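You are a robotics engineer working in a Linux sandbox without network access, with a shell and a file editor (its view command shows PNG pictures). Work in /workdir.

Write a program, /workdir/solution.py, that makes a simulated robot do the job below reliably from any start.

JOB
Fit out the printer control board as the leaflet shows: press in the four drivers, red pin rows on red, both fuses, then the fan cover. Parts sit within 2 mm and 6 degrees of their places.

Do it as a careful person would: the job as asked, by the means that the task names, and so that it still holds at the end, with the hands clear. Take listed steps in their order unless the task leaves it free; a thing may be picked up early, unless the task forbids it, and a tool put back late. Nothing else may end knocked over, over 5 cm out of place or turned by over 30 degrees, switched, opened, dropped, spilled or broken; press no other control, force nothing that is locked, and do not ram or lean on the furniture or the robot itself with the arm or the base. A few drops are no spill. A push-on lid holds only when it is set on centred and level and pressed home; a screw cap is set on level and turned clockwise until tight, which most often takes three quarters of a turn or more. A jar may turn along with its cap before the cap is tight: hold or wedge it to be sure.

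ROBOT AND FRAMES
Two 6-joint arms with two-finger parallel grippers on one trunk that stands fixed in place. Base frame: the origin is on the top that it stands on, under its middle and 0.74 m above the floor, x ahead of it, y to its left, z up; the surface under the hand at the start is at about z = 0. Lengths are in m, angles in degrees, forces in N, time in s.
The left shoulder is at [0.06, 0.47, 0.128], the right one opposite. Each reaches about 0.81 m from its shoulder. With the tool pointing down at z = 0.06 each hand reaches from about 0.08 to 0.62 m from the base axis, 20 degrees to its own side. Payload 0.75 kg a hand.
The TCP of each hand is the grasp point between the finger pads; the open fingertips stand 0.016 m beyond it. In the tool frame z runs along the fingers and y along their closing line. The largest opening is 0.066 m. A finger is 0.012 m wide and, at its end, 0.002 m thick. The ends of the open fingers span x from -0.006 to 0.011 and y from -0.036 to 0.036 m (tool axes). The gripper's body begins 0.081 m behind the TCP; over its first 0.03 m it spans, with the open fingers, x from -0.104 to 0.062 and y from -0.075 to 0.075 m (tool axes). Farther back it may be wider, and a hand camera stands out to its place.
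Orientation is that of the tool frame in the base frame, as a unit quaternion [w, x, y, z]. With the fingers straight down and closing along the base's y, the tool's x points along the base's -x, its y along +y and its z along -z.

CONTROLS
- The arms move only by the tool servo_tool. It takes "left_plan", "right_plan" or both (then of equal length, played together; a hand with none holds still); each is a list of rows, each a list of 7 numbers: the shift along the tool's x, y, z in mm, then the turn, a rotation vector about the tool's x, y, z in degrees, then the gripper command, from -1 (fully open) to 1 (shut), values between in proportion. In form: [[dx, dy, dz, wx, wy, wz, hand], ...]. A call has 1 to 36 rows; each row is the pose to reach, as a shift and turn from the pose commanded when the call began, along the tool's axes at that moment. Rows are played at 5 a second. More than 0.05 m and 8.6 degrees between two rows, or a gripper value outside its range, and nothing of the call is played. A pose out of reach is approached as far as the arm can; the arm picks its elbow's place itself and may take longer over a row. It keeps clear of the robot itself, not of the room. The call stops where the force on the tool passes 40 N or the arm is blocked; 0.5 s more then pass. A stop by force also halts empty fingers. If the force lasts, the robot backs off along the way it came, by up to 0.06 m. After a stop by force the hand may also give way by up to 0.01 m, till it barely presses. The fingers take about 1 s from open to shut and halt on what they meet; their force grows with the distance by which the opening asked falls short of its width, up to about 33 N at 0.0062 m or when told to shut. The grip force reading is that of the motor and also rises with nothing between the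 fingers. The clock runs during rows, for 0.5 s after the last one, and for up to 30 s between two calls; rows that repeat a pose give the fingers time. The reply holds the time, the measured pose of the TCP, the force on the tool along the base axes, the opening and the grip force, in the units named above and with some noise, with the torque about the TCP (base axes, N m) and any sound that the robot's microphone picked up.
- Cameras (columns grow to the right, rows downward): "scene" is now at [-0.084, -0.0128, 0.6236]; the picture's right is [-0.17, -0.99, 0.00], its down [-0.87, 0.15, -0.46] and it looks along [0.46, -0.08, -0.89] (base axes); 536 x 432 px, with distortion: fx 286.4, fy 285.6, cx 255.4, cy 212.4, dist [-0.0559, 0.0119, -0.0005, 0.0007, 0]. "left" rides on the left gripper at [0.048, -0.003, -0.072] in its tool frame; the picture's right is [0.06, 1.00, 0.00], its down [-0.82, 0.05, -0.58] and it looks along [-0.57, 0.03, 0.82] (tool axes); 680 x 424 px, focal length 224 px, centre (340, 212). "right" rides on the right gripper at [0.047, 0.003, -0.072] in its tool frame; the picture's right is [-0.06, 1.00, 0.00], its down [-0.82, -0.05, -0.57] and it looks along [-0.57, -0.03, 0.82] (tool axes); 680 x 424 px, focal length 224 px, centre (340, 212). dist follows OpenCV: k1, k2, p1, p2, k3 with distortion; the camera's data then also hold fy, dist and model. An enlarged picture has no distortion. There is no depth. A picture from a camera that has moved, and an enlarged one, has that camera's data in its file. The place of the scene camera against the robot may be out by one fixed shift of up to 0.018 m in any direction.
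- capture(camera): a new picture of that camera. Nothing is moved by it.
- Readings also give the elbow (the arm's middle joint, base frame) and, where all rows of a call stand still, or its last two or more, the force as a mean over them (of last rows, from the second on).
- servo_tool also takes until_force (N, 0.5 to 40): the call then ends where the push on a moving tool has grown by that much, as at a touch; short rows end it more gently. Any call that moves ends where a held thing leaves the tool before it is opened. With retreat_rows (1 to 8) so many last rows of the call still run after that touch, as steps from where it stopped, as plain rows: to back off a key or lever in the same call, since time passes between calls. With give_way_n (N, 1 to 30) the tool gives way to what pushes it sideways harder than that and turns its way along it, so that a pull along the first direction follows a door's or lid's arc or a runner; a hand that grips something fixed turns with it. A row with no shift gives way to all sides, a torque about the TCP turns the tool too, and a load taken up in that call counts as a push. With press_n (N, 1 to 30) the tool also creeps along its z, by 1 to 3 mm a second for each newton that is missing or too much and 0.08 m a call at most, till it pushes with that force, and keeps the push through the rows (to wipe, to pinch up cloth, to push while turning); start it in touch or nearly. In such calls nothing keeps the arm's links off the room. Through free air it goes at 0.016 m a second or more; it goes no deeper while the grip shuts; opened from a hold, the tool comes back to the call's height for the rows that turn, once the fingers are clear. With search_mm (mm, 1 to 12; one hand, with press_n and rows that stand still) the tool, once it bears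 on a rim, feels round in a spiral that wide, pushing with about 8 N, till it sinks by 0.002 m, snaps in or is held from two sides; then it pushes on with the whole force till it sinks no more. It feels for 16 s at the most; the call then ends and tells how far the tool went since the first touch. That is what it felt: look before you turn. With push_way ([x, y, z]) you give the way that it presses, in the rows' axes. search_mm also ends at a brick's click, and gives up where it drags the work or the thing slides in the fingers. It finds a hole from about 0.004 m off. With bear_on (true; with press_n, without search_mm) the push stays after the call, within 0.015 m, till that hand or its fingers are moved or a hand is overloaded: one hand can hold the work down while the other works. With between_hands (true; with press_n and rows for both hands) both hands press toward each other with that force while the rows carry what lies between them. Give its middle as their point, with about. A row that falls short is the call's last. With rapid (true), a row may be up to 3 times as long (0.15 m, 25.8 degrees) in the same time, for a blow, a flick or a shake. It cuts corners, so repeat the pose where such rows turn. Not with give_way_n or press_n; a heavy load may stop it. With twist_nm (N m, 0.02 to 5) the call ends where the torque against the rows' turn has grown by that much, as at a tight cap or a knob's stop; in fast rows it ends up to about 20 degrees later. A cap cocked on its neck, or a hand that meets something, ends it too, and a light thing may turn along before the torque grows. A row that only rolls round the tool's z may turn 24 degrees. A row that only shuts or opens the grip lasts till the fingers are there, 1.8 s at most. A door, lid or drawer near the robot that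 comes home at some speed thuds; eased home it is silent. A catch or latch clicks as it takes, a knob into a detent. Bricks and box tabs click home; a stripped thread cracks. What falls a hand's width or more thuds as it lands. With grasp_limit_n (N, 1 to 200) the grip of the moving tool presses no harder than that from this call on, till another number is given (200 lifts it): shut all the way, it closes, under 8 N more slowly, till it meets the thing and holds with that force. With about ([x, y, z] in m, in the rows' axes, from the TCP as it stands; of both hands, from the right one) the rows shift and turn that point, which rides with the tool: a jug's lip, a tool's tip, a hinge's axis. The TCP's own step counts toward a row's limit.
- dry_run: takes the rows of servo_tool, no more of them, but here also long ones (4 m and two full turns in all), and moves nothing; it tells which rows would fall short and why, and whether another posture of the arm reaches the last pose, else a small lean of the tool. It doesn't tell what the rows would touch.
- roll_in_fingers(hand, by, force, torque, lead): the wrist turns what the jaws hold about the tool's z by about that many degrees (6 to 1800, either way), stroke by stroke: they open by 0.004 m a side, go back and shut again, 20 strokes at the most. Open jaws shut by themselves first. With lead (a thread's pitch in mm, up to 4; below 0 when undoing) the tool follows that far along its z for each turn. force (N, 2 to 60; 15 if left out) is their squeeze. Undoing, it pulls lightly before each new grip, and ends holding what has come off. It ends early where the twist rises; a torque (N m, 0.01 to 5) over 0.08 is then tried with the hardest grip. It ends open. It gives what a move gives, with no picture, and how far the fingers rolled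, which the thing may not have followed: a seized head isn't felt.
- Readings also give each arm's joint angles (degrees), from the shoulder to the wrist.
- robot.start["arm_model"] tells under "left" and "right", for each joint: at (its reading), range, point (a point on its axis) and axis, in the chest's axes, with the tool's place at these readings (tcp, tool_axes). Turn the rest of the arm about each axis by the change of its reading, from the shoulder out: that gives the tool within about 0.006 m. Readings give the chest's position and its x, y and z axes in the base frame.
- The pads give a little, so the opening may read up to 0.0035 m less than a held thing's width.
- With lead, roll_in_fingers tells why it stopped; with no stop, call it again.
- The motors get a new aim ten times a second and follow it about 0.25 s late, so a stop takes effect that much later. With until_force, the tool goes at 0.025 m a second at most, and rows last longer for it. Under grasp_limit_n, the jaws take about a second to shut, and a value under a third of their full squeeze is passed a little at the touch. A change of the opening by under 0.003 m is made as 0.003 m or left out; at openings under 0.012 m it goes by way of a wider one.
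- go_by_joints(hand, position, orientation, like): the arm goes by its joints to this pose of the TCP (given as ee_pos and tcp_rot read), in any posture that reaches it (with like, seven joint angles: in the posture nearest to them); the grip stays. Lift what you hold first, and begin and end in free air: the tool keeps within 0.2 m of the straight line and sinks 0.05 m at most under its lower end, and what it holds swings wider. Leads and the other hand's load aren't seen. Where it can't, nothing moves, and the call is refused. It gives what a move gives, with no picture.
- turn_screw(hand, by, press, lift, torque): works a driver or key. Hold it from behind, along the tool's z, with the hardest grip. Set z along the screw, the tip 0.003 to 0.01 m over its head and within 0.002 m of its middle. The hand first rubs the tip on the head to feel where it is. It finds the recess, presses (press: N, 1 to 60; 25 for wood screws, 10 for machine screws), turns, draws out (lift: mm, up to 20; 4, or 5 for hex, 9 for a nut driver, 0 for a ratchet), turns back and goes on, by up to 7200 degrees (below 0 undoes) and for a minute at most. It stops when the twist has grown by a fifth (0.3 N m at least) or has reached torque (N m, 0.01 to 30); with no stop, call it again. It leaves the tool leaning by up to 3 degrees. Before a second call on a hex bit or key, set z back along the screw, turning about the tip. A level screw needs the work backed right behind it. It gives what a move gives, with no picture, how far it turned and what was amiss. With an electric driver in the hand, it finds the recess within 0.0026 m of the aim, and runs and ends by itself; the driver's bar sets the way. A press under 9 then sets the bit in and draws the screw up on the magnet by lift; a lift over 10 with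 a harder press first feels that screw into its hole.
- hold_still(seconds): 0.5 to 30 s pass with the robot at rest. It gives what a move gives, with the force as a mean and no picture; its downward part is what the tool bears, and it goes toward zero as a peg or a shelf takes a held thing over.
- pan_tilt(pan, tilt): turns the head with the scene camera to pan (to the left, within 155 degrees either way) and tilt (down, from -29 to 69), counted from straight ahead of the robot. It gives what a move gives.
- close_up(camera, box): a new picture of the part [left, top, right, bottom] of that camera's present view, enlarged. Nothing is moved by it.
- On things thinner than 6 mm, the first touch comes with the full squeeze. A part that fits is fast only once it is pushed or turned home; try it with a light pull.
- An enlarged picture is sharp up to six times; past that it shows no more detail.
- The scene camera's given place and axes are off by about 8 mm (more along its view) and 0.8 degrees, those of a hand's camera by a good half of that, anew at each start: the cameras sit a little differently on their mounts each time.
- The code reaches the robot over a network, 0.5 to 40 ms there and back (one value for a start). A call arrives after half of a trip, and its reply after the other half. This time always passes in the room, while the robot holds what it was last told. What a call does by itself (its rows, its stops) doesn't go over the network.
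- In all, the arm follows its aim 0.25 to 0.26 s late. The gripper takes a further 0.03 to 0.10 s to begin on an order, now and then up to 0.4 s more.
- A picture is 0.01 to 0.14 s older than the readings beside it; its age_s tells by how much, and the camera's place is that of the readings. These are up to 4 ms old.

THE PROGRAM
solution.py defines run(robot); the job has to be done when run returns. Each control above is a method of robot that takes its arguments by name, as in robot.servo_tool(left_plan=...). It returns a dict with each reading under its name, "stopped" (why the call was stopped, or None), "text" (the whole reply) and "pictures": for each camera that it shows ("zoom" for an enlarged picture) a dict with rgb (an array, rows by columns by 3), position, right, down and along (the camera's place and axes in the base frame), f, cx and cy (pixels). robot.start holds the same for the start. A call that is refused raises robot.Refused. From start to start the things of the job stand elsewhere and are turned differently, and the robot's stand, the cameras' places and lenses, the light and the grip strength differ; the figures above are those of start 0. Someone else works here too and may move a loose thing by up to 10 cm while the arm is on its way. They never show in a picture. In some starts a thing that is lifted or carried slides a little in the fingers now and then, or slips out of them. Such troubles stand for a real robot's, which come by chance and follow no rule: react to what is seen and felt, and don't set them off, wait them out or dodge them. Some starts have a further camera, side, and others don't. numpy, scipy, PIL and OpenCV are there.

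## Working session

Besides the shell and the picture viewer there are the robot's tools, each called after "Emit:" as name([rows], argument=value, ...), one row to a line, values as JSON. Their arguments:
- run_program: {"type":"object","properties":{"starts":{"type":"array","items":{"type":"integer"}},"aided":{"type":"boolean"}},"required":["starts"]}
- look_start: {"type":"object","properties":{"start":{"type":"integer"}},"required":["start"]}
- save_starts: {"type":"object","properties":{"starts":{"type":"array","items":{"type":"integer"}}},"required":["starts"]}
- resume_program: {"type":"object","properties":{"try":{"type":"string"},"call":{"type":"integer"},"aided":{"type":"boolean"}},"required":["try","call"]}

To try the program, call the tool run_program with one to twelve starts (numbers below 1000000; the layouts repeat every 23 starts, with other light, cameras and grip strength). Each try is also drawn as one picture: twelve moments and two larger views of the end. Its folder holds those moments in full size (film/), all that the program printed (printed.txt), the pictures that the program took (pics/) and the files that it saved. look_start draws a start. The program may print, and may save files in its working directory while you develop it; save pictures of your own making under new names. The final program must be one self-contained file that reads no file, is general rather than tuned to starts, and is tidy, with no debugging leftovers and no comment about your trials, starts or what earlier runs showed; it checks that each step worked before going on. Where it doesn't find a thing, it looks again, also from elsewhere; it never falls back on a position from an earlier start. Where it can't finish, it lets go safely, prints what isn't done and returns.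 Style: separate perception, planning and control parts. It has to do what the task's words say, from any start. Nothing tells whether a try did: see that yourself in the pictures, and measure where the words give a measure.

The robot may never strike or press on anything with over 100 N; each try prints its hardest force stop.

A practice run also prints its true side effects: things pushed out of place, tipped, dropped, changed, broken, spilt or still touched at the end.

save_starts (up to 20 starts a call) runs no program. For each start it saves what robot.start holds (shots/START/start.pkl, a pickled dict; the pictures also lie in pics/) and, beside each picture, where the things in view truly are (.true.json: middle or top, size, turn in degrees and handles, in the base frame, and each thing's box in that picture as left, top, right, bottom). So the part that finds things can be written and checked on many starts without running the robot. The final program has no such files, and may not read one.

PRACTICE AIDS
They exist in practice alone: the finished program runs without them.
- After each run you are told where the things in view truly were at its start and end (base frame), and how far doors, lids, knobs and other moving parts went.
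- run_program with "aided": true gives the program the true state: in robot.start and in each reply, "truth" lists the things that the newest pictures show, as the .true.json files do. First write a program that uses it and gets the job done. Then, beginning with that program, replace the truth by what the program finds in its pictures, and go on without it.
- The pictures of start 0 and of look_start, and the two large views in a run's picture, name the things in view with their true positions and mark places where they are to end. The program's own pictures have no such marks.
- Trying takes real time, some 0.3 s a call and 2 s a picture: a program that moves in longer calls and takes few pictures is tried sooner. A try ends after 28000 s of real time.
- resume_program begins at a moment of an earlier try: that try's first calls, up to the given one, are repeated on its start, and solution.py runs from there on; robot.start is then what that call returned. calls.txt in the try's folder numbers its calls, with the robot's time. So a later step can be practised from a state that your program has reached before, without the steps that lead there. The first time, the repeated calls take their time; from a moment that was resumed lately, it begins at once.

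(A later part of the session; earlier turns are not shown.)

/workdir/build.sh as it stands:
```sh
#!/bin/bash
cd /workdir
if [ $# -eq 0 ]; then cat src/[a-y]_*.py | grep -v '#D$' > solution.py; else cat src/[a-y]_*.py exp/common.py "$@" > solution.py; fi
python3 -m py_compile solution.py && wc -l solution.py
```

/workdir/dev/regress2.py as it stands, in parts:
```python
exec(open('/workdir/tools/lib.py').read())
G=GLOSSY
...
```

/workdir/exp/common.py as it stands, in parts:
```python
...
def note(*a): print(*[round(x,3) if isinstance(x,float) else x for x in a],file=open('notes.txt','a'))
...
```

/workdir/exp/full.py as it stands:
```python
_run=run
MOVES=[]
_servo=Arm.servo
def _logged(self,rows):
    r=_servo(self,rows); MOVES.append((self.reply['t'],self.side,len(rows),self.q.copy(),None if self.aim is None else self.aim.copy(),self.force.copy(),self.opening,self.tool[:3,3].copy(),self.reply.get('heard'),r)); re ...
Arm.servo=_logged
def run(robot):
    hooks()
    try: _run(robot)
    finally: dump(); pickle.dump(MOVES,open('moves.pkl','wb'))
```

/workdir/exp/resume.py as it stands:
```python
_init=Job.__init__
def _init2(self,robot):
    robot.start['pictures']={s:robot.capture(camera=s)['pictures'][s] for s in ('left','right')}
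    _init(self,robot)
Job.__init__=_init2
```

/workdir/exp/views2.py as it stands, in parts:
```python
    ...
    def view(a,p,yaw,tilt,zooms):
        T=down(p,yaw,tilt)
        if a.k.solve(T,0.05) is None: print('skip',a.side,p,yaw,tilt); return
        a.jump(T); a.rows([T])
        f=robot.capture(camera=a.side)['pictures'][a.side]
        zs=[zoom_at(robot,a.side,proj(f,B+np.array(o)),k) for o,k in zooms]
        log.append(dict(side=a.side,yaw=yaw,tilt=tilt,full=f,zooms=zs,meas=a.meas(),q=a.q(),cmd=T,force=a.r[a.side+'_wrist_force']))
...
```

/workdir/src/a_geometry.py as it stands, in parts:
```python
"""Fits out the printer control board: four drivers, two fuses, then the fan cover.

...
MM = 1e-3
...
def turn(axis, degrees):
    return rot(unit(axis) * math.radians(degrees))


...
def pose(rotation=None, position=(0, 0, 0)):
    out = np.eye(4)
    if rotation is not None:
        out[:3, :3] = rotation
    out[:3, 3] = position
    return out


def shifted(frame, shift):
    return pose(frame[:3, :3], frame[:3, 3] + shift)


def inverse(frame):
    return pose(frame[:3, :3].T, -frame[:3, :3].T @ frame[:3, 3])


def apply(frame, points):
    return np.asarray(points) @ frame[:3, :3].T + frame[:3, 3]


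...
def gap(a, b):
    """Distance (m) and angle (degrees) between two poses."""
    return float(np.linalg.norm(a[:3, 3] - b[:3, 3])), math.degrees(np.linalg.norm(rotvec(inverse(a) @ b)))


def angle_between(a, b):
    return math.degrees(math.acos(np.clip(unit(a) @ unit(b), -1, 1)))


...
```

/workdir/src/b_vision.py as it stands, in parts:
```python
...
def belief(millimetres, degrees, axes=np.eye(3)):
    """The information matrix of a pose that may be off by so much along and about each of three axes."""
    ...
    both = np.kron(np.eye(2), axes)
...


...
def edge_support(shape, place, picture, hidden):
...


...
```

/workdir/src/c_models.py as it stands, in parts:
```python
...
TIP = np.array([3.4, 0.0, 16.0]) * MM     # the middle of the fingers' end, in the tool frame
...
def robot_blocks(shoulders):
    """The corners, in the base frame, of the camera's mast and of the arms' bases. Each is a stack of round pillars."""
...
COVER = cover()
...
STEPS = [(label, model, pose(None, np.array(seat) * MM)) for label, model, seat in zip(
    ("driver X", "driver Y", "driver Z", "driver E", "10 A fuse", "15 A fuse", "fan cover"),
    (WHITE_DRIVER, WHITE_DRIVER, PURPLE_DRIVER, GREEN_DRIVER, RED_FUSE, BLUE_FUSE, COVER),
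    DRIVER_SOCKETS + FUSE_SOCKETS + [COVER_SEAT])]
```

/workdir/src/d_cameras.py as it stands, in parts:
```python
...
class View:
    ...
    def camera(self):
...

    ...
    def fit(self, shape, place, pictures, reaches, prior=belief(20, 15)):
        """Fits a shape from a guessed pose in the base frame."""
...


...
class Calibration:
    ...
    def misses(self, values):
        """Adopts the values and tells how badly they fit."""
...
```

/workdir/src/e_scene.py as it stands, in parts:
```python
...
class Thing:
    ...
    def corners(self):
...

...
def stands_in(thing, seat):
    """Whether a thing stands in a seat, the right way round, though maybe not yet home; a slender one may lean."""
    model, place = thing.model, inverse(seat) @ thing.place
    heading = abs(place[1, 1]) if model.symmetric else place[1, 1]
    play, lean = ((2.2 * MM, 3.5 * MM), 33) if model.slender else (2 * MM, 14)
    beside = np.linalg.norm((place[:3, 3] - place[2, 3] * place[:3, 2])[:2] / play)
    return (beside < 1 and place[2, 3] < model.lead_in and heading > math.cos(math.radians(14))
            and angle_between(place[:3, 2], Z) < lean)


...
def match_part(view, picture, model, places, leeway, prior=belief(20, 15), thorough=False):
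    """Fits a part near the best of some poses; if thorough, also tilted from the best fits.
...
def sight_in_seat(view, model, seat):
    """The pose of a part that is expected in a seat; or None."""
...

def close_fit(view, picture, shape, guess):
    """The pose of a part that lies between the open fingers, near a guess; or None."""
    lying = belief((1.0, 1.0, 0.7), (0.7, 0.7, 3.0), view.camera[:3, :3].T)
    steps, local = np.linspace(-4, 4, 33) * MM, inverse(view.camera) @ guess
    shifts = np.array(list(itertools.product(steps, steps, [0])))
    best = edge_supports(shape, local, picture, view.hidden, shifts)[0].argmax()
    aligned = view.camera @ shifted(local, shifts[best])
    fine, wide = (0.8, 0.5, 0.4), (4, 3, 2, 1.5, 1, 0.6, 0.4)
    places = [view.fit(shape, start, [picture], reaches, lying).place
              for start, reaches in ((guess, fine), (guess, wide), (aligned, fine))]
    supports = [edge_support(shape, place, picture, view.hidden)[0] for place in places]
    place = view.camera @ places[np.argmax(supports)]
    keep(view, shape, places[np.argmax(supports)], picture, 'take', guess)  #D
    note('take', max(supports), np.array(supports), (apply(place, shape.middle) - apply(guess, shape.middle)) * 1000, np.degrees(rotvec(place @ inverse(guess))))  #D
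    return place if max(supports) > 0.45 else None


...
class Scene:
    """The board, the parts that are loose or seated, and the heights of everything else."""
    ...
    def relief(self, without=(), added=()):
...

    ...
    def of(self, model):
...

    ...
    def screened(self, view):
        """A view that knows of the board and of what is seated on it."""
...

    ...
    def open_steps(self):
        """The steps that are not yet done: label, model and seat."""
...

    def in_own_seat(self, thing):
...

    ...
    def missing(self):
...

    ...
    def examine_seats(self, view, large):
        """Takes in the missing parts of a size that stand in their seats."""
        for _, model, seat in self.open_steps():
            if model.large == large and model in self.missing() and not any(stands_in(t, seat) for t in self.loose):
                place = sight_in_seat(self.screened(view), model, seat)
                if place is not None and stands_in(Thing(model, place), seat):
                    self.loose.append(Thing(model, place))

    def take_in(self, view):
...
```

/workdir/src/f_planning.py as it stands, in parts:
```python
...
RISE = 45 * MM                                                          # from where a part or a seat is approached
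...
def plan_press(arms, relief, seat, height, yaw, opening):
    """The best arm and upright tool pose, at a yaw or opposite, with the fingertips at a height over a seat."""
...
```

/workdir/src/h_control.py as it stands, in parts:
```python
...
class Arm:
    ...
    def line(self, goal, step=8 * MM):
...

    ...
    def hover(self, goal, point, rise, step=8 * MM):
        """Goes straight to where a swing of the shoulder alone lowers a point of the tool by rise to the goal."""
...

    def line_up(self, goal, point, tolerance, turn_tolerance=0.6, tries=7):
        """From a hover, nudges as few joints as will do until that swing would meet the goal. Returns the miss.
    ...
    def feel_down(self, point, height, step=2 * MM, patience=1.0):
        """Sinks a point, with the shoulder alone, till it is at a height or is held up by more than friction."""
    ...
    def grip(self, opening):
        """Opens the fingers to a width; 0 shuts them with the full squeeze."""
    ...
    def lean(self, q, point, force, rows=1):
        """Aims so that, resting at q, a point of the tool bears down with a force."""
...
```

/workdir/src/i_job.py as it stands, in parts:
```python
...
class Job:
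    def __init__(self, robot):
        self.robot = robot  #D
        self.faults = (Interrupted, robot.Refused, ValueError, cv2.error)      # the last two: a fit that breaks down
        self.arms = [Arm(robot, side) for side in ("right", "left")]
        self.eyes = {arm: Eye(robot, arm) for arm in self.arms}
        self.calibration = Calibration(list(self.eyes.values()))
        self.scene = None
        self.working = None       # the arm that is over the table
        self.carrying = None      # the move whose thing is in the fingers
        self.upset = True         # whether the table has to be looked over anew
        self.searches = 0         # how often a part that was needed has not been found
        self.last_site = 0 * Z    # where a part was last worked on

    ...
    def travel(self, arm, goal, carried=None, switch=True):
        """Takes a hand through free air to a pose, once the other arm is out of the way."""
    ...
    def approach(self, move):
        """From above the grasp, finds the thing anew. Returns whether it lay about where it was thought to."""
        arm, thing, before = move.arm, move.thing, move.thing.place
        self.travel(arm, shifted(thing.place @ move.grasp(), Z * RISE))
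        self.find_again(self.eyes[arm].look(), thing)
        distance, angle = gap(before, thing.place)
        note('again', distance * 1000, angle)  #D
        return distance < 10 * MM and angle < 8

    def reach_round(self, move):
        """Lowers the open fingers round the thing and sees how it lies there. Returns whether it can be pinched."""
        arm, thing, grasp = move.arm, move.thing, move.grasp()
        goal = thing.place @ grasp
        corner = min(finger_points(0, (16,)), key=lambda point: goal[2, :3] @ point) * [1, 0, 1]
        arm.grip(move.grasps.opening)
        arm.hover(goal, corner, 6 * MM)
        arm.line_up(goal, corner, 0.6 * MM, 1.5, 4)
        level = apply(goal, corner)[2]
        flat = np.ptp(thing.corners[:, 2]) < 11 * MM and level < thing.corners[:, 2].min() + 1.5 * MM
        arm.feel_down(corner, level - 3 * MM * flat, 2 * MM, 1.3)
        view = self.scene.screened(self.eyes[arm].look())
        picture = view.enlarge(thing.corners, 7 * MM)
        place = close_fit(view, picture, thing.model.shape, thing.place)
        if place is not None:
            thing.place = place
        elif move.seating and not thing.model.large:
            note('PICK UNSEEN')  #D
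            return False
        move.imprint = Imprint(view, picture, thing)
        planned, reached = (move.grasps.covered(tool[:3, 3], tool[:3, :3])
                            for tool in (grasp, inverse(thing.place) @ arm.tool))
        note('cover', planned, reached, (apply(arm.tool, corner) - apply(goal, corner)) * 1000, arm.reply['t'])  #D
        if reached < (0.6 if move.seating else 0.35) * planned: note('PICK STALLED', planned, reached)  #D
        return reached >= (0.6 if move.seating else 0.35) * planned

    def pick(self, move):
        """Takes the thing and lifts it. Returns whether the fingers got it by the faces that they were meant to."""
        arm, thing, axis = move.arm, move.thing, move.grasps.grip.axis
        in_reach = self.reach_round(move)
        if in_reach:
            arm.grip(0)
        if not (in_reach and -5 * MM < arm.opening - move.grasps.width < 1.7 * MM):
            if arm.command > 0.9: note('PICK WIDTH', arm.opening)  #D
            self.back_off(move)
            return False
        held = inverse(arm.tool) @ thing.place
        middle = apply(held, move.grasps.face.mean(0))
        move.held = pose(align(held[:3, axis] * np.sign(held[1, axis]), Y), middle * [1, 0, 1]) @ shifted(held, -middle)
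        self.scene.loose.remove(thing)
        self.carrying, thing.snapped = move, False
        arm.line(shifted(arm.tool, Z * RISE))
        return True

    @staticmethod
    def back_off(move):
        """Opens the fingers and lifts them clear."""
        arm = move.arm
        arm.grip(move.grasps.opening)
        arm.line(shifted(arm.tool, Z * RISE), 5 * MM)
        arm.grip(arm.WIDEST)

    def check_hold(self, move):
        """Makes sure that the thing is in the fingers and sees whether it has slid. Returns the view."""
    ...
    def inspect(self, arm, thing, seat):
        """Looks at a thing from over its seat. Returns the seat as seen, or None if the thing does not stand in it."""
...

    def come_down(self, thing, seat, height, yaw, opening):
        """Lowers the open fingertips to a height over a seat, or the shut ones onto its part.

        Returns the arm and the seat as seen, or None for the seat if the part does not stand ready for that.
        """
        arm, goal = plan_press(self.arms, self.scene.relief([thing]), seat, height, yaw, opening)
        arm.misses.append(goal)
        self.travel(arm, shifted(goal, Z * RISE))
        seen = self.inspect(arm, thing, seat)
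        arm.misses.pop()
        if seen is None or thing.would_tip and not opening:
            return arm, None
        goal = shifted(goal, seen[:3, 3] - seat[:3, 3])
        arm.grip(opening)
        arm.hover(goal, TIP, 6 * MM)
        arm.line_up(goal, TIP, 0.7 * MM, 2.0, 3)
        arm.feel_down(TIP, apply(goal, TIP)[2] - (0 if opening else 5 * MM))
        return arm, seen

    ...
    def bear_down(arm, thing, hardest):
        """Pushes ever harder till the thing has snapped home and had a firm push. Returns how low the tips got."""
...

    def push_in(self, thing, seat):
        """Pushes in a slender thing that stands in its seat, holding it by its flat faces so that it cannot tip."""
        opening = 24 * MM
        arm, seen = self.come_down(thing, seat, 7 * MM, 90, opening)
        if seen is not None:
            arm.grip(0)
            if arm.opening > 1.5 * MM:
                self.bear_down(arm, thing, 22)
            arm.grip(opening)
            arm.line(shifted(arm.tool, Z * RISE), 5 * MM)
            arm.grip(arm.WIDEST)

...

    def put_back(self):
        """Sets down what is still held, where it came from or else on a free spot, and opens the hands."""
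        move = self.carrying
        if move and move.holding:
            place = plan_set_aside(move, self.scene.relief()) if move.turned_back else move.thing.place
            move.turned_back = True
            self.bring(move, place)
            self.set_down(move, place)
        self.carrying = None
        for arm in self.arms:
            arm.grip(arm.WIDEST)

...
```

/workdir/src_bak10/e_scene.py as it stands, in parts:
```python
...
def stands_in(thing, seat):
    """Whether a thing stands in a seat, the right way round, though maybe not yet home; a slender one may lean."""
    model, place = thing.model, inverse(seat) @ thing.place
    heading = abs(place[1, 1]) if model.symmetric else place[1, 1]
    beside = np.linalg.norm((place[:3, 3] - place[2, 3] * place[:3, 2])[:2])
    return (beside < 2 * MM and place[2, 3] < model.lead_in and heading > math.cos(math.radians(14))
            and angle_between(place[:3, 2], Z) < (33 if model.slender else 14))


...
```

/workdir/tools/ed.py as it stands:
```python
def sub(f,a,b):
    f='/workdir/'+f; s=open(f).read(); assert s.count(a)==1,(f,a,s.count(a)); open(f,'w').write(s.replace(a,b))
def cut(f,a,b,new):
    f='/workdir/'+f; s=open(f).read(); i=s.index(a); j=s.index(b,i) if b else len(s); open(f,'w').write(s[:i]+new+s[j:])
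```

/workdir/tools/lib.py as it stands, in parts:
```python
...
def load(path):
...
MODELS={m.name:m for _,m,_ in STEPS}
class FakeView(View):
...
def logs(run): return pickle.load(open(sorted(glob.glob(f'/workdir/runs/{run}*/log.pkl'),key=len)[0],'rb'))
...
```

View /workdir/v/a.png

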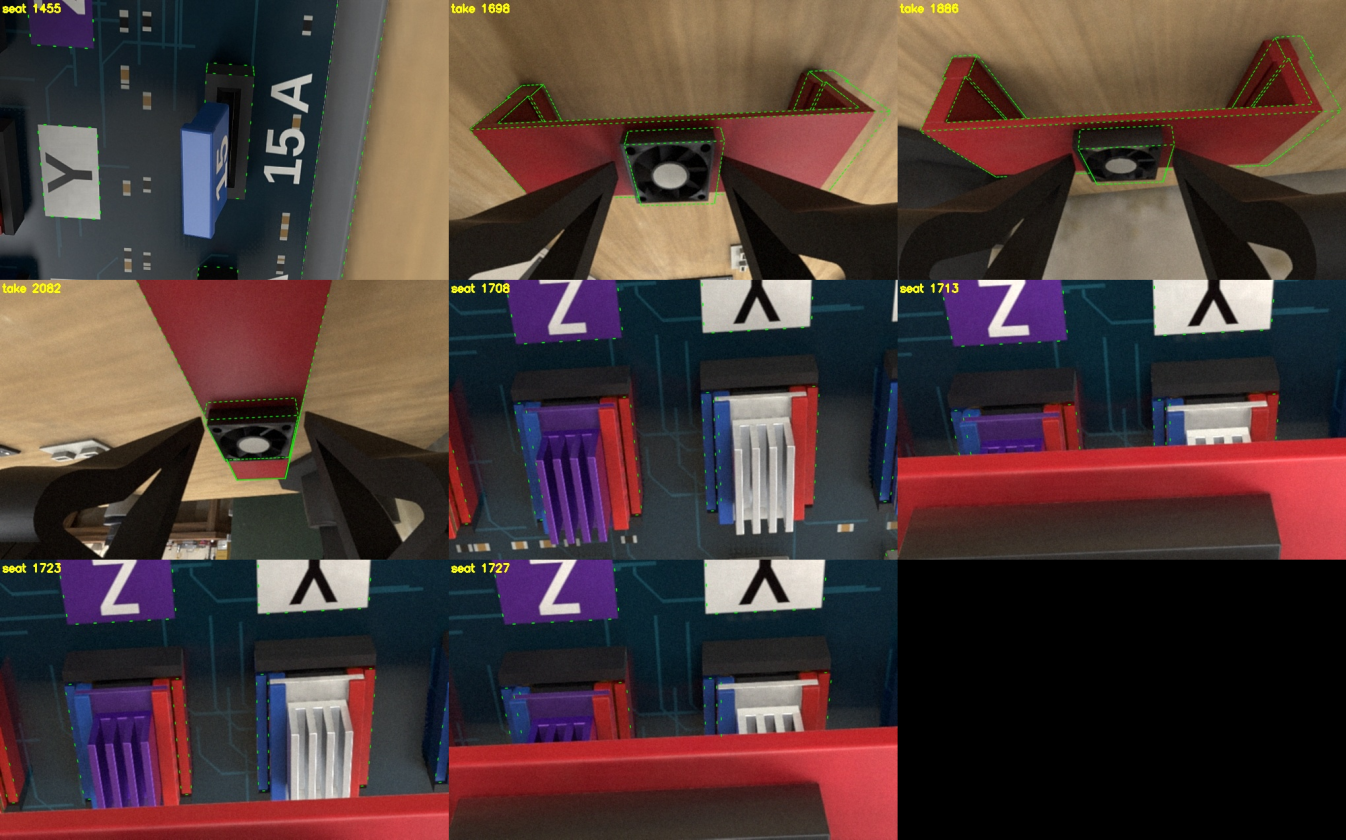

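```bash
cd /workdir && cat > dev/take2.py <<'E'
exec(open('/workdir/tools/lib.py').read())
for d in sorted(glob.glob('/workdir/runs/0[45]*/log.pkl')):
    run=d.split('/')[-2]
    if run<'045': continue
    for e in pickle.load(open(d,'rb')):
        if e['name']!='take' or e['args'][0]!='fan cover': continue
        if run=='053_start107' and e['t']>1200: continue
        v=FakeView(e); sh=COVER.shape; g=e['args'][1]; out=[]
        old=inverse(v.camera)@e['result']; s0=edge_support(sh,old,v.picture,v.hidden)[0]
        for k in (3,6):
            lying=belief(np.array((1,1,0.7))*k,np.array((0.7,0.7,3.0))*[k/2,k/2,1],v.camera[:3,:3].T)
            p=v.fit(sh,g,[v.picture],(8,6,4,3,2,1.5,1,0.6,0.4),lying).place
            s=edge_support(sh,p,v.picture,v.hidden)[0]; W=v.camera@p
            out.append(f"k{k} {s:.2f} {((apply(W,sh.middle)-apply(e['result'],sh.middle))*1000).round(1)} {gap(W,e['result'])[1]:.1f}")
        print(run[:3],run[9:],round(e['t']),f'{s0:.2f}',*out)
E
python3 dev/take2.py | sed 's/  */ /g'
```

```text
046 37 2215 0.85 k3 0.86 [ 0. 0.1 -0.2] 0.2 k6 0.87 [-0.4 -0.2 0.8] 1.1
046 37 2267 0.87 k3 0.88 [-0.3 0.2 -0.3] 0.3 k6 0.88 [-0.3 0.2 -0.3] 0.3
046 37 2382 0.91 k3 0.91 [-0. -0. 0.] 0.0 k6 0.91 [ 0. -0. 0.] 0.1
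046 37 2444 0.78 k3 0.78 [-0. -0. 0.] 0.0 k6 0.78 [-0. -0. 0.] 0.0
046 37 2515 0.81 k3 0.81 [ 0. 0.1 -0. ] 0.1 k6 0.81 [ 0. 0.1 -0. ] 0.1
046 37 2567 0.92 k3 0.92 [-0. 0.5 -0.3] 0.2 k6 0.92 [-0. 0.5 -0.3] 0.2
047 46 1744 0.91 k3 0.91 [-0. -0.1 -0.1] 0.1 k6 0.91 [-0. -0.1 -0.1] 0.2
047 46 1788 0.55 k3 0.82 [ 1.5 -1.1 -2.7] 1.2 k6 0.82 [ 1.5 -1.1 -2.7] 1.2
047 46 1865 0.76 k3 0.87 [ 1.8 -0.1 -1.7] 1.0 k6 0.88 [ 2.3 -0.1 -2.2] 1.4
047 46 1907 0.78 k3 0.86 [ 0.6 -0.3 0.8] 0.4 k6 0.86 [ 0.6 -0.3 0.8] 0.4
047 46 1983 0.85 k3 0.78 [-0.1 0.1 -0.1] 0.3 k6 0.78 [-0.1 0.1 -0.1] 0.3
047 46 2025 0.77 k3 0.84 [-0.2 0.1 0.5] 0.4 k6 0.84 [-0.2 0.1 0.5] 0.4
047 46 2050 0.83 k3 0.84 [-0.2 -0.2 0.1] 0.6 k6 0.85 [-0.4 0.1 0.3] 0.8
047 46 2094 0.85 k3 0.84 [-0. 0. 0.] 0.0 k6 0.85 [ 0. -0. 0.] 0.1
047 46 2129 0.81 k3 0.81 [-0. -0. 0.] 0.0 k6 0.81 [-0. -0. 0.] 0.1
047 50 1882 0.82 k3 0.83 [-0.1 -0.2 -0.1] 0.2 k6 0.85 [ 0. -0.1 -0.4] 0.4
047 54 1884 0.75 k3 0.76 [ 0.1 0.3 -0. ] 0.6 k6 0.75 [-1.3 0.8 0.1] 1.3
047 54 1957 0.80 k3 0.83 [-0.3 -0.3 -1. ] 0.3 k6 0.83 [-0.3 -0.3 -1.1] 0.3
047 54 2007 0.71 k3 0.86 [ 0.5 0.4 -1.3] 0.5 k6 0.86 [ 0.5 0.4 -1.3] 0.5
047 54 2089 0.78 k3 0.76 [-0. -0. 0.] 0.2 k6 0.75 [-0. -0. 0.] 0.3
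047 54 2126 0.79 k3 0.79 [-0.1 0.1 -0.1] 0.1 k6 0.79 [-0.1 0.1 -0.1] 0.2
047 58 280 0.81 k3 0.83 [ 0.1 0. -0.3] 0.2 k6 0.83 [ 0.1 0. -0.3] 0.2
049 24 1057 0.81 k3 0.85 [-0.6 0.2 -0.6] 0.3 k6 0.86 [-0.4 0. -0.6] 0.5
049 24 1102 0.86 k3 0.86 [0. 0. 0.] 0.0 k6 0.86 [ 0. -0. -0.] 0.0
049 24 1175 0.79 k3 0.79 [ 0. -0. -0.] 0.0 k6 0.79 [ 0. -0. -0.] 0.0
049 25 973 0.75 k3 0.75 [-0.1 0.1 -0. ] 0.1 k6 0.76 [-0.1 0.1 -0.1] 0.2
049 25 1010 0.80 k3 0.85 [-0.1 -0. -0.4] 0.4 k6 0.85 [-0.1 -0. -0.4] 0.4
049 26 965 0.78 k3 0.89 [-0.1 0.2 -1. ] 0.2 k6 0.89 [-0.1 0.2 -1. ] 0.3
049 26 1008 0.85 k3 0.85 [-0.1 0.1 -0.3] 0.2 k6 0.85 [-0.1 0.1 -0.3] 0.2
049 28 1140 0.84 k3 0.81 [ 0. -0.1 0.3] 0.3 k6 0.81 [-0.1 -0.1 0.3] 0.4
049 28 1178 0.88 k3 0.88 [-0. -0. -0.] 0.0 k6 0.88 [-0. 0. -0.] 0.0
049 29 931 0.58 k3 0.90 [-2.8 -4.8 -2.5] 0.6 k6 0.90 [-2.8 -4.8 -2.5] 0.7
049 29 975 0.65 k3 0.81 [-0.2 -0.7 -2. ] 0.3 k6 0.81 [-0.2 -0.7 -2. ] 0.2
049 29 1021 0.85 k3 0.85 [ 0. 0.1 -0.6] 0.3 k6 0.85 [ 0. 0.1 -0.6] 0.3
049 30 313 0.75 k3 0.79 [ 1. -0.7 1.3] 0.7 k6 0.75 [ 0. -1. 1.7] 1.3
049 30 1150 0.76 k3 0.83 [ 0.3 -0.3 -0.5] 0.6 k6 0.84 [ 0.4 -0.4 -0.5] 0.7
049 30 1195 0.75 k3 0.77 [ 0.1 0.3 -0.5] 0.2 k6 0.77 [ 0.1 0.3 -0.5] 0.2
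049 30 1268 0.76 k3 0.87 [-0.3 -0.4 -0.8] 0.7 k6 0.87 [-0.3 -0.4 -0.8] 0.7
049 32 1108 0.60 k3 0.91 [-0. 2.9 -0.8] 0.8 k6 0.91 [-0. 2.9 -0.8] 0.7
049 32 1153 0.55 k3 0.86 [ 0.3 1.6 -3.1] 0.4 k6 0.86 [ 0.3 1.6 -3.1] 0.5
049 33 1097 0.70 k3 0.77 [-0. -0.3 -1. ] 0.2 k6 0.77 [-0. -0.3 -1. ] 0.2
049 33 1142 0.67 k3 0.78 [-0.4 -0.2 -1.3] 0.2 k6 0.78 [-0.4 -0.2 -1.3] 0.2
053 102 1250 0.68 k3 0.78 [-0.1 -0.2 -1.2] 0.2 k6 0.78 [-0.1 -0.2 -1.2] 0.2
053 102 1296 0.70 k3 0.81 [ 0.5 -0.2 -1.4] 0.4 k6 0.81 [ 0.5 -0.2 -1.4] 0.3
053 102 1388 0.79 k3 0.79 [-0. 0. -0.] 0.0 k6 0.79 [-0. 0. -0.] 0.0
053 107 1179 0.86 k3 0.86 [ 0.2 -0. 0. ] 0.2 k6 0.85 [0.3 0. 0. ] 0.2
054 107 1657 0.48 k3 0.83 [0.6 2.6 0.1] 0.6 k6 0.83 [0.6 2.6 0.1] 0.6
054 107 1698 0.52 k3 0.79 [ 3.2 1. -2.9] 0.3 k6 0.79 [ 3.2 1. -2.9] 0.3
054 107 1886 0.47 k3 0.79 [-3.9 -2. -2.5] 0.4 k6 0.79 [-4. -2. -2.6] 0.5
054 107 2082 0.67 k3 0.84 [-3.2 0.7 -0.4] 0.5 k6 0.92 [-4.5 1.1 -0.6] 0.7
054 107 2269 0.54 k3 0.74 [ 2. 3.1 -1.8] 0.3 k6 0.74 [ 2. 3.1 -1.9] 0.4
054 107 2322 0.84 k3 0.83 [-0.1 0.1 -0.2] 0.2 k6 0.83 [-0. 0.1 -0.2] 0.2
```

```bash
cd /workdir && for d in runs/04[5-9]* runs/05[234]*; do [ -f $d/notes.txt ] && awk -v d=${d#runs/} '/^stands/{s=$0} /^press/ && / 0\.00[2-5] /{sub(/^press \[[^]]*\]/,""); print d, s, "|", $0}' $d/notes.txt; done | sed 's/  */ /g; s/_start/ /; s/stands//; s/0.00[2-5] \[.*//' | cut -c1-130
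```

```text
046 37  [-0.02 -0.35 1.28] [ 3.42 -1.02 0.22] | [ 0. -0.09 -0.17 -0.16 -0.26 -0.37 -0.47 -0.37 -1.55] 31 False 
047 46  [-0.29 0.4 3.36] [-1.22 -1.41 0.32] | [-0.5 -0.92 -0.99 -1.18 -5.19 -5.31] 22 True 
047 46  [0.04 0.1 2.64] [0.6 1.42 0.31] | [-0.59 -0.69 -0.88 -2.87 -5.19] 19 True 
047 54  [-0.03 -0.09 0.85] [1.68 0.06 0.2 ] | [ 0. -0.12 -0.83 -1.13 -3.82 -4.02] 22 True 
047 54  [-0.04 -0.26 2.46] [ 0.87 2.09 -178.85] | [ 0.01 -0.4 -0.81 -1.3 -4.91 -5.5 ] 22 True 
049 24  [-0.34 0.05 3.1 ] [ 0.1 -2.65 -0.84] | [-1.38 -1.5 -1.67 -4.3 -4.37] 19 True 
049 24  [0.06 0.66 2.4 ] [ -0.04 1.27 179.45] | [-0.72 -1.02 -1.21 -4.94 -5.43] 19 True 
049 25  [0.29 0.12 3.09] [-0.45 1.43 -0.27] | [-0.1 -0.49 -1.18 -4.48 -4.78] 19 True 
049 25  [-0.23 0.28 2.18] [ 0.24 -0.49 0.14] | [-0.78 -0.78 -0.79 -4.4 -4.61] 19 True 
049 26  [0.41 0.14 3.12] [ -2.43 -0.38 -179.98] | [-0.79 -2.16 -3.59 -4.01] 16 True 
049 26  [-0.05 0.46 2.69] [ -5.27 1.34 179.1 ] | [-0.12 -0.22 -0.9 -1.41 -5. -5.31] 22 True 
049 28  [ 0.13 -0.1 1.55] [ 1.79 1.16 -0.95] | [-0.21 -3.52 -3.74 -3.74] 16 True 
049 28  [0.29 0.7 2.3 ] [-0.75 2.93 -0.48] | [ 0.18 -0.4 -0.8 -4.78 -5.07] 19 True 
049 29  [-0.05 -0.19 1.96] [ 2.54 -0.6 -0.21] | [-0.7 -0.9 -1.21 -3.91 -4.1 ] 19 True 
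049 29  [ 0.41 -0.26 3.21] [ 0.87 0.8 -0.02] | [-0.29 -1.19 -1.8 -5.07 -5.57] 19 True 
049 30  [-0.4 0.29 2.96] [ -1.97 -1.06 178.75] | [ 0.01 -0.29 -0.59 -2.09 -2.18 -2.37] 22 False 
049 30  [-0.62 0.23 2.35] [-11.15 -0.72 179.34] | [-0. -0.61 -1.08 -4.25 -5.04] 19 True 
049 32  [0.33 0.2 3.33] [-0.07 0.07 -0.26] | [-0.78 -2.3 -3.48 -4.41] 16 True 
049 32  [-0.17 0.44 2.7 ] [ 0.43 -0.46 0.07] | [-0.65 -1.29 -1.47 -3.39 -4.89] 19 True 
049 33  [-0.17 -0.58 2.41] [ 0.27 -1.08 -0.76] | [-0.51 -1.6 -4.4 -4.68] 16 True 
049 33  [0.11 0.22 2.4 ] [ 2.45 1.25 179.49] | [-0.31 -0.71 -3.7 -4.19] 16 True 
052 109  [-1.43 0.1 1.5 ] [ 1.89 -21.27 -0.64] | [-1.01 -1.72 -2.01 -2.32 -2.51 -2.84] 22 False 
052 111  [-0.8 -0.74 0.09] [ 4.95 -13.27 2.07] | [-0.09 -1.08 -1.19 -1.78 -2.5 -3.01] 22 False 
052 28  [-0.82 0.4 1.17] [ -3.49 -12.32 -0.39] | [-0.2 -1.2 -1.2 -1.2 -2.07 -2.27] 22 False 
052 28  [-0.92 -0.44 0.98] [ 3.66 -14.91 0.99] | [-0.61 -1.09 -1.16 -1.16] 16 True 
053 102  [ 0.29 -1.16 2.38] [ 1.23 0.91 -0.1 ] | [-1.39 -2.8 -3.71 -5.6 -5.61 -5.61] 22 False 
053 102  [ 0.02 -0.07 1.83] [1.86 0.16 0.43] | [ 0.1 -0.51 -0.91 -3.61 -3.9 ] 19 True 
053 107  [0.21 0.33 4.02] [-1.79 2.98 -0.42] | [-1.25 -3.13 -4.06 -4.15] 16 True 
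053 109  [-0.36 -0.14 2.73] [ 0.32 -2.73 0.71] | [-0.43 -0.84 -3.73 -4.54] 16 True 
054 107  [ 0.14 -0.26 0.81] [ 0.34 -1.88 0.09] | [-0.2 -0.27 -0.47 -0.96 -1.05 -1.54] 22 False 
054 107  [1.45 2.68 2.92] [-2.08 16.27 1.89] | [-1.6 -1.59 -1.59 -1.67 -1.66 -1.86] 22 False 
054 107  [0.12 0.56 2.2 ] [ 0.07 -0.51 -0.05] | [-0.1 -0.8 -1.5 -3.61 -3.61] 19 True 
```

```bash
cd /workdir && python3 - <<'E'
exec(open('/workdir/tools/ed.py').read())
f='src/e_scene.py'
sub(f,'''    play, lean = ((2.2 * MM, 3.5 * MM), 33) if model.slender else (2 * MM, 14)
    beside = np.linalg.norm((place[:3, 3] - place[2, 3] * place[:3, 2])[:2] / play)
    return (beside < 1 and place[2, 3] < model.lead_in and heading > math.cos(math.radians(14))
            and angle_between(place[:3, 2], Z) < lean)
''','''    beside = np.linalg.norm((place[:3, 3] - place[2, 3] * place[:3, 2])[:2])
    return (beside < 2 * MM and place[2, 3] < model.lead_in and heading > math.cos(math.radians(14))
            and angle_between(place[:3, 2], Z) < (33 if model.slender else 14))
''')
sub(f,'''def close_fit(view, picture, shape, guess):
    """The pose of a part that lies between the open fingers, near a guess; or None."""
    lying = belief((1.0, 1.0, 0.7), (0.7, 0.7, 3.0), view.camera[:3, :3].T)
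''','''def close_fit(view, picture, model, guess):
    """The pose of a part that lies between the open fingers, near a guess; or None.

    A large part shows its distance by its own size; a small one is taken to lie at the height of the guess.
    """
    shape, lying = model.shape, belief((1.0, 1.0, 0.7), (0.7, 0.7, 3.0), view.camera[:3, :3].T)
''')
sub(f,'''              for start, reaches in ((guess, fine), (guess, wide), (aligned, fine))]
''','''              for start, reaches in ((guess, fine), (guess, wide), (aligned, fine))]
    if model.large:
        places.append(view.fit(shape, guess, [picture], (8, 6) + wide, belief(5, 2.5)).place)
''')
sub(f,'''        """Takes in the missing parts of a size that stand in their seats."""
        for _, model, seat in self.open_steps():
            if model.large == large and model in self.missing() and not any(stands_in(t, seat) for t in self.loose):
                place = sight_in_seat(self.screened(view), model, seat)
                if place is not None and stands_in(Thing(model, place), seat):
                    self.loose.append(Thing(model, place))
''','''        """Takes in the missing parts of a size that stand in their seats, or nearly so."""
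        for _, model, seat in self.open_steps():
            taken = any(gap(thing.place, seat)[0] < 10 * MM for thing in self.of(model))
            if model.large == large and model in self.missing() and not taken:
                place = sight_in_seat(self.screened(view), model, seat)
                if place is not None and gap(place, seat)[0] < 8 * MM:
                    self.loose.append(Thing(model, place))
''')
f='src/i_job.py'
sub(f,'close_fit(view, picture, thing.model.shape, thing.place)','close_fit(view, picture, thing.model, thing.place)')
sub(f,'''        arm, thing, before = move.arm, move.thing, move.thing.place
''','''        arm, thing, before, was_in = move.arm, move.thing, move.thing.place, self.scene.in_own_seat(move.thing)
''')
sub(f,'''        return distance < 10 * MM and angle < 8
''','''        return distance < 10 * MM and angle < 8 and self.scene.in_own_seat(thing) == was_in
''')
E
grep -n "def gap" -A6 src/a_geometry.py
cat > dev/seat3.py <<'E'
exec(open('/workdir/tools/lib.py').read())
for run in sys.argv[1:]:
    for e in logs(run):
        if e['name']!='sight_in_seat': continue
        v=FakeView(e); m=MODELS[e['args'][0]]; seat=e['args'][1]
        dist=np.linalg.norm(v.camera[:3,3]-seat[:3,3])
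        if dist<0.16 and not m.large: continue
        turns=([turn(Y,l) for l in range(-24,25,6)] if m.slender else [turn(Z,y) for y in (0,-10,10)])
        a,s,pl=match_part(v,v.picture,m,[seat@pose(r)@pose(None,Z*2*MM) for r in turns],(2 if m.slender else 4)*MM,belief(2,6))
        P=inverse(seat)@pl; print(run[-3:],m.name[:9],round(e['t']),f'd{dist:.2f} area {a:.0f} s {s:.2f}',(P[:3,3]*1000).round(1),round(angle_between(P[:3,2],Z)))
E
python3 dev/seat3.py 053_start109 053_start107 054_start107 053_start102 052_start28 | sed 's/  */ /g' | head -70
```

```text
75:def gap(a, b):
76-    """Distance (m) and angle (degrees) between two poses."""
77-    return float(np.linalg.norm(a[:3, 3] - b[:3, 3])), math.degrees(np.linalg.norm(rotvec(inverse(a) @ b)))
78-
79-
80-def angle_between(a, b):
81-    return math.degrees(math.acos(np.clip(unit(a) @ unit(b), -1, 1)))
109 blue fuse 1370 d0.17 area 91 s 0.84 [-0.1 2. 1.4] 13
109 blue fuse 1425 d0.16 area 84 s 0.83 [1.3 2.4 2.3] 15
109 blue fuse 1483 d0.17 area 87 s 0.91 [-0.9 2.6 1.5] 18
109 blue fuse 1539 d0.16 area 83 s 0.84 [1.3 2.5 2.6] 15
109 blue fuse 1596 d0.17 area 86 s 0.93 [-0.9 2.4 1.6] 17
109 blue fuse 1653 d0.16 area 84 s 0.82 [1.2 2.4 2. ] 15
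109 blue fuse 1711 d0.18 area 86 s 0.94 [-1.1 2.2 1.6] 17
109 blue fuse 1765 d0.16 area 83 s 0.84 [1.4 2.3 2.3] 15
109 blue fuse 1822 d0.17 area 86 s 0.94 [-0.9 2.6 1.6] 18
109 blue fuse 1877 d0.16 area 84 s 0.81 [1.5 2.5 2.3] 15
109 blue fuse 2185 d0.17 area 88 s 0.89 [-1. 2.5 1.1] 17
109 blue fuse 2243 d0.16 area 83 s 0.82 [1.5 2.3 1.9] 15
107 blue fuse 1160 d0.16 area 82 s 0.90 [3.7 3.4 1.2] 7
107 white dri 1272 d0.17 area 134 s 0.90 [ 0.4 -0.1 0.8] 1
107 white dri 1272 d0.17 area 130 s 0.84 [0.5 0.1 0.5] 1
107 purple dr 1272 d0.17 area 121 s 0.81 [0.4 0. 0.7] 1
107 green dri 1272 d0.18 area 128 s 0.86 [0.3 0.3 0.9] 1
107 red fuse 1272 d0.17 area 80 s 0.82 [-1.4 -0.6 2.2] 10
107 blue fuse 1272 d0.16 area 82 s 0.83 [3.8 3.1 1.3] 7
107 purple dr 1353 d0.19 area 113 s 0.84 [-0.6 0.1 1. ] 0
107 green dri 1362 d0.16 area 114 s 0.80 [-1.1 -1.3 1.2] 0
107 green dri 1383 d0.16 area 113 s 0.84 [-0.9 -1.4 1. ] 1
107 fan cover 2356 d0.19 area 5183 s 0.89 [0.2 1. 1. ] 1
107 fan cover 2377 d0.19 area 5167 s 0.90 [ 0.2 0.7 -0.2] 1
102 purple dr 736 d0.16 area 112 s 0.87 [-0.5 -0.3 1.8] 0
102 purple dr 754 d0.16 area 111 s 0.88 [-0.8 -0.1 0.8] 1
102 green dri 848 d0.16 area 114 s 0.87 [-0.8 -0.3 1.9] 1
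102 green dri 866 d0.16 area 112 s 0.89 [-0.6 -0.3 0.8] 0
102 fan cover 1422 d0.20 area 5156 s 0.88 [-0. 0.2 1.2] 0
102 fan cover 1440 d0.20 area 5094 s 0.87 [-0.2 0.1 0.1] 0
t28 red fuse 396 d0.18 area 96 s 0.83 [-0.2 0.5 1.7] 14
t28 red fuse 435 d0.16 area 97 s 0.90 [-1.2 0.3 0.6] 3
t28 blue fuse 570 d0.17 area 90 s 0.69 [-0.8 -0.8 1.9] 14
```

```bash
cd /workdir && python3 - <<'E'
exec(open('/workdir/tools/ed.py').read())
f='src/e_scene.py'
sub(f,'''    beside = np.linalg.norm((place[:3, 3] - place[2, 3] * place[:3, 2])[:2])
    return (beside < 2 * MM and place[2, 3] < model.lead_in and heading > math.cos(math.radians(14))
            and angle_between(place[:3, 2], Z) < (33 if model.slender else 14))
''','''    play, lean = ((2.2 * MM, 3.7 * MM), 33) if model.slender else (2 * MM, 14)
    beside = np.linalg.norm((place[:3, 3] - place[2, 3] * place[:3, 2])[:2] / play)
    return (beside < 1 and place[2, 3] < model.lead_in and heading > math.cos(math.radians(14))
            and angle_between(place[:3, 2], Z) < lean)
''')
sub(f,'''    """Whether a thing stands in a seat, the right way round, though maybe not yet home; a slender one may lean."""
''','''    """Whether a thing stands in a seat, the right way round, though maybe not yet home; a slender one may be askew."""
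''')
f='src/i_job.py'
cut(f,'    def come_down(self','    @staticmethod\n    def bear_down','''    def go_over(self, thing, seat, height, yaw, opening):
        """Takes a hand over a part in its seat and inspects it.

        Returns the arm and the pose with its fingertips at a height over the seat; or no pose if the part is not in.
        """
        arm, goal = plan_press(self.arms, self.scene.relief([thing]), seat, height, yaw, opening)
        arm.misses.append(goal)
        self.travel(arm, shifted(goal, Z * RISE))
        seen = self.inspect(arm, thing, seat)
        arm.misses.pop()
        return arm, None if seen is None else shifted(goal, seen[:3, 3] - seat[:3, 3])

    @staticmethod
    def come_down(arm, goal, opening, beyond=0.0):
        """Lowers the fingertips to a goal, or by so much beyond it, unless they are held up sooner."""
        arm.grip(opening)
        arm.hover(goal, TIP, 6 * MM)
        arm.line_up(goal, TIP, 0.7 * MM, 2.0, 3)
        arm.feel_down(TIP, apply(goal, TIP)[2] - beyond)

''')
cut(f,'    def push_in(self','    def put_back(self','''    def centre(self, thing, seat):
        """Brings a slender thing to the middle of its slot by pinching its ends."""
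        opening = 32 * MM
        arm, goal = self.go_over(thing, seat, 7 * MM, 0, opening)
        if goal is not None:
            self.come_down(arm, goal, opening)
            arm.grip(0)
            note('CENTRE', arm.opening)  #D
            self.back_off(arm, opening)

    def push_in(self, thing, seat):
        """Pushes in a slender thing that stands in its seat, holding it by its flat faces so that it cannot tip."""
        opening = 24 * MM
        arm, goal = self.go_over(thing, seat, 7 * MM, 90, opening)
        if goal is not None and (thing.would_tip or abs(apply(inverse(seat), thing.middle)[1]) > 1.5 * MM):
            self.centre(thing, seat)
            arm, goal = self.go_over(thing, seat, 7 * MM, 90, opening)
        if goal is not None:
            self.come_down(arm, goal, opening)
            arm.grip(0)
            if arm.opening > 1.5 * MM:
                self.bear_down(arm, thing, 22)
            self.back_off(arm, opening)

    def press(self, thing, seat):
        """Presses on a thing that stands in its seat. Returns whether it is home."""
        arm, goal = self.go_over(thing, seat, thing.model.shape.corners[:, 2].max() + 2 * MM, 0, 0.0)
        if goal is None or thing.would_tip:
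            return False
        self.come_down(arm, goal, 0.0, 5 * MM)
        left = self.bear_down(arm, thing, 28) - apply(goal, TIP)[2] + 2 * MM
        note('left', left * 1000)  #D
        arm.line(shifted(arm.tool, Z * RISE))
        arm.grip(arm.WIDEST)
        return self.inspect(arm, thing, seat) is not None and -3 * MM < left < 2.5 * MM

''')
sub(f,'''    def back_off(move):
        """Opens the fingers and lifts them clear."""
        arm = move.arm
        arm.grip(move.grasps.opening)
''','''    def back_off(arm, opening):
        """Opens the fingers so far and lifts them clear."""
        arm.grip(opening)
''')
sub(f,'''            self.back_off(move)
            return False''','''            self.back_off(arm, move.grasps.opening)
            return False''')
sub(f,'''        self.carrying = None
        self.back_off(move)''','''        self.carrying = None
        self.back_off(move.arm, move.grasps.opening)''')
E
cat > exp/res2.py <<'E'
import glob
def _load(self,robot,run,t):
    d=pickle.load(open(f'/workdir/runs/{run}/scene{t}.pkl','rb')); M={m.name:m for _,m,_ in STEPS}
    mv=pickle.load(open(f'/workdir/runs/{run}/moves.pkl','rb')); L=pickle.load(open(f'/workdir/runs/{run}/log.pkl','rb'))
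    return d,mv,L
E
python3 - <<'E'
import pickle,numpy as np
# bake the saved state of an earlier try into an experiment file
out={}
for run,t in (('053_start107','1105'),('053_start109','1320')):
    d=pickle.load(open(f'/workdir/runs/{run}/scene{t}.pkl','rb')); mv=pickle.load(open(f'/workdir/runs/{run}/moves.pkl','rb')); L=pickle.load(open(f'/workdir/runs/{run}/log.pkl','rb'))
    eyes={}
    for e in L:
        if 200<e['t']<float(t):
            s=[m[1] for m in mv if m[0]<=e['t']+1e-6][-1]; eyes[s]=(e['mount'],e['white'])
    import zlib,base64
    st=dict(board=d['board'],clutter=d['clutter'],loose=d['loose'],seated=d['seated'],arms=d['arms'],eyes=eyes,t=float(t))
    out[run]=base64.b64encode(zlib.compress(pickle.dumps(st))).decode(); print(run,len(out[run]),[n for n,_ in d['loose']],{k:(v[0][:3,3]*1000).round(1) for k,v in eyes.items()})
open('/workdir/exp/res2.py','w').write('import zlib,base64\n_S='+repr(list(out.values()))+'''
_init=Job.__init__
def _init2(self,robot):
    robot.start['pictures']={s:robot.capture(camera=s)['pictures'][s] for s in ('left','right')}
    _init(self,robot)
    d=min((pickle.loads(zlib.decompress(base64.b64decode(s))) for s in _S),key=lambda d:abs(d['t']-robot.start['t'])); M={m.name:m for _,m,_ in STEPS}
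    for a,(side,off,room) in zip(self.arms,d['arms']):
        a.offsets=off; a.elbow_room=room; self.eyes[a].mount,self.eyes[a].white=d['eyes'][side]
    sc=self.scene=Scene(d['board'],robot_blocks([a.kinematics.shoulder for a in self.arms])); sc.clutter=d['clutter'].astype(np.float32)
    sc.loose=[Thing(M[n],p) for n,p in d['loose']]; sc.seated=[Thing(M[n],p,True) for n,p in d['seated']]
    self.upset=False; self.working=self.arms[0]
Job.__init__=_init2
''')
E
./build.sh exp/full.py exp/res2.py;  awk 'length>120 && !/#D$/' src/*.py; grep -n " 131[0-9]\.\| 132[01]\." runs/053_start109/calls.txt
```

```text
053_start107 373392 ['fan cover', 'blue fuse'] {'right': array([ 52.7,   6. , -74. ]), 'left': array([ 42.8,  -4. , -65.3])}
053_start109 334300 ['fan cover', 'blue fuse'] {'left': array([ 40.5,   3.6, -68.2]), 'right': array([ 50.4,   0.7, -65. ])}
2357 solution.py
1129:1129 1310.6 s servo_tool
1130:1130 1313.5 s servo_tool
1131:1131 1314.3 s servo_tool
1132:1132 1315.8 s servo_tool
1133:1133 1320.5 s servo_tool
1134:1134 1320.5 s capture
1135:1135 1320.6 s close_up
1136:1136 1321.5 s servo_tool
```

Emit:
resume_program(try="053_start107", call=911)

```text
start 107: the program ran to its end; ended at 2660 s after 1049 calls; force stops 0; side effects: none; picture: runs/055_start107/film.png
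truly, at the start (base frame, m): white motor driver middle [0.085, -0.079, 0.008], turned -68.0 degrees; white motor driver middle [0.189, 0.098, 0.008], turned 112.0 degrees; purple motor driver middle [0.431, 0.014, 0.008], turned -170.0 degrees; green motor driver middle [0.238, -0.263, 0.008], turned -72.0 degrees; red blade fuse middle [0.328, -0.175, 0.002], turned -99.0 degrees; blue blade fuse middle [0.174, -0.014, 0.002], turned -10.0 degrees; fan cover middle [0.304, 0.179, 0.024], turned -7.0 degrees; yellow air duct middle [0.364, 0.281, 0.011], turned -90.0 degrees; green air duct middle [0.42, 0.291, 0.011], turned -90.0 degrees; fuse holder middle [0.235, -0.148, 0.006], turned -90.0 degrees; fan shroud middle [0.39, 0.36, 0.023], turned -90.0 degrees; control board leaflet middle [0.578, -0.083, 0.133], turned -87.0 degrees; carriage front plate middle [0.27, 0.375, 0.014], turned -90.0 degrees; hot end middle [0.403, 0.425, 0.011], turned -90.0 degrees; hot end clamp middle [0.425, 0.49, 0.013], turned -90.0 degrees; wheel spacer middle [0.217, 0.499, 0.005], turned 90.0 degrees
truly, at the end (base frame, m): white motor driver middle [0.328, 0.068, 0.025], turned -90.0 degrees; white motor driver middle [0.328, 0.036, 0.025], turned -90.0 degrees; purple motor driver middle [0.328, 0.004, 0.025], turned -90.0 degrees; green motor driver middle [0.328, -0.028, 0.025], turned -90.0 degrees; red blade fuse middle [0.276, 0.065, 0.023], turned 90.0 degrees; blue blade fuse middle [0.289, 0.041, 0.014], turned -147.0 degrees; fan cover middle [0.304, 0.179, 0.024], turned -7.0 degrees; carriage front plate middle [0.27, 0.375, 0.014], turned -90.0 degrees; wheel spacer middle [0.217, 0.499, 0.005], turned 90.0 degrees; fan shroud middle [0.39, 0.36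, 0.023], turned -90.0 degrees; hot end middle [0.403, 0.425, 0.011], turned -90.0 degrees; wheel spacer middle [0.217, 0.543, 0.005], turned 90.0 degrees; carriage back plate middle [0.31, 0.565, 0.027], turned -90.0 degrees; yellow air duct middle [0.364, 0.281, 0.011], turned -90.0 degrees; hot end clamp middle [0.425, 0.49, 0.013], turned -90.0 degrees; wheel spacer middle [0.217, 0.587, 0.005], turned 90.0 degrees
Looking again: the blue fuse is not where it was
Not done: 15 A fuse, fan cover
```

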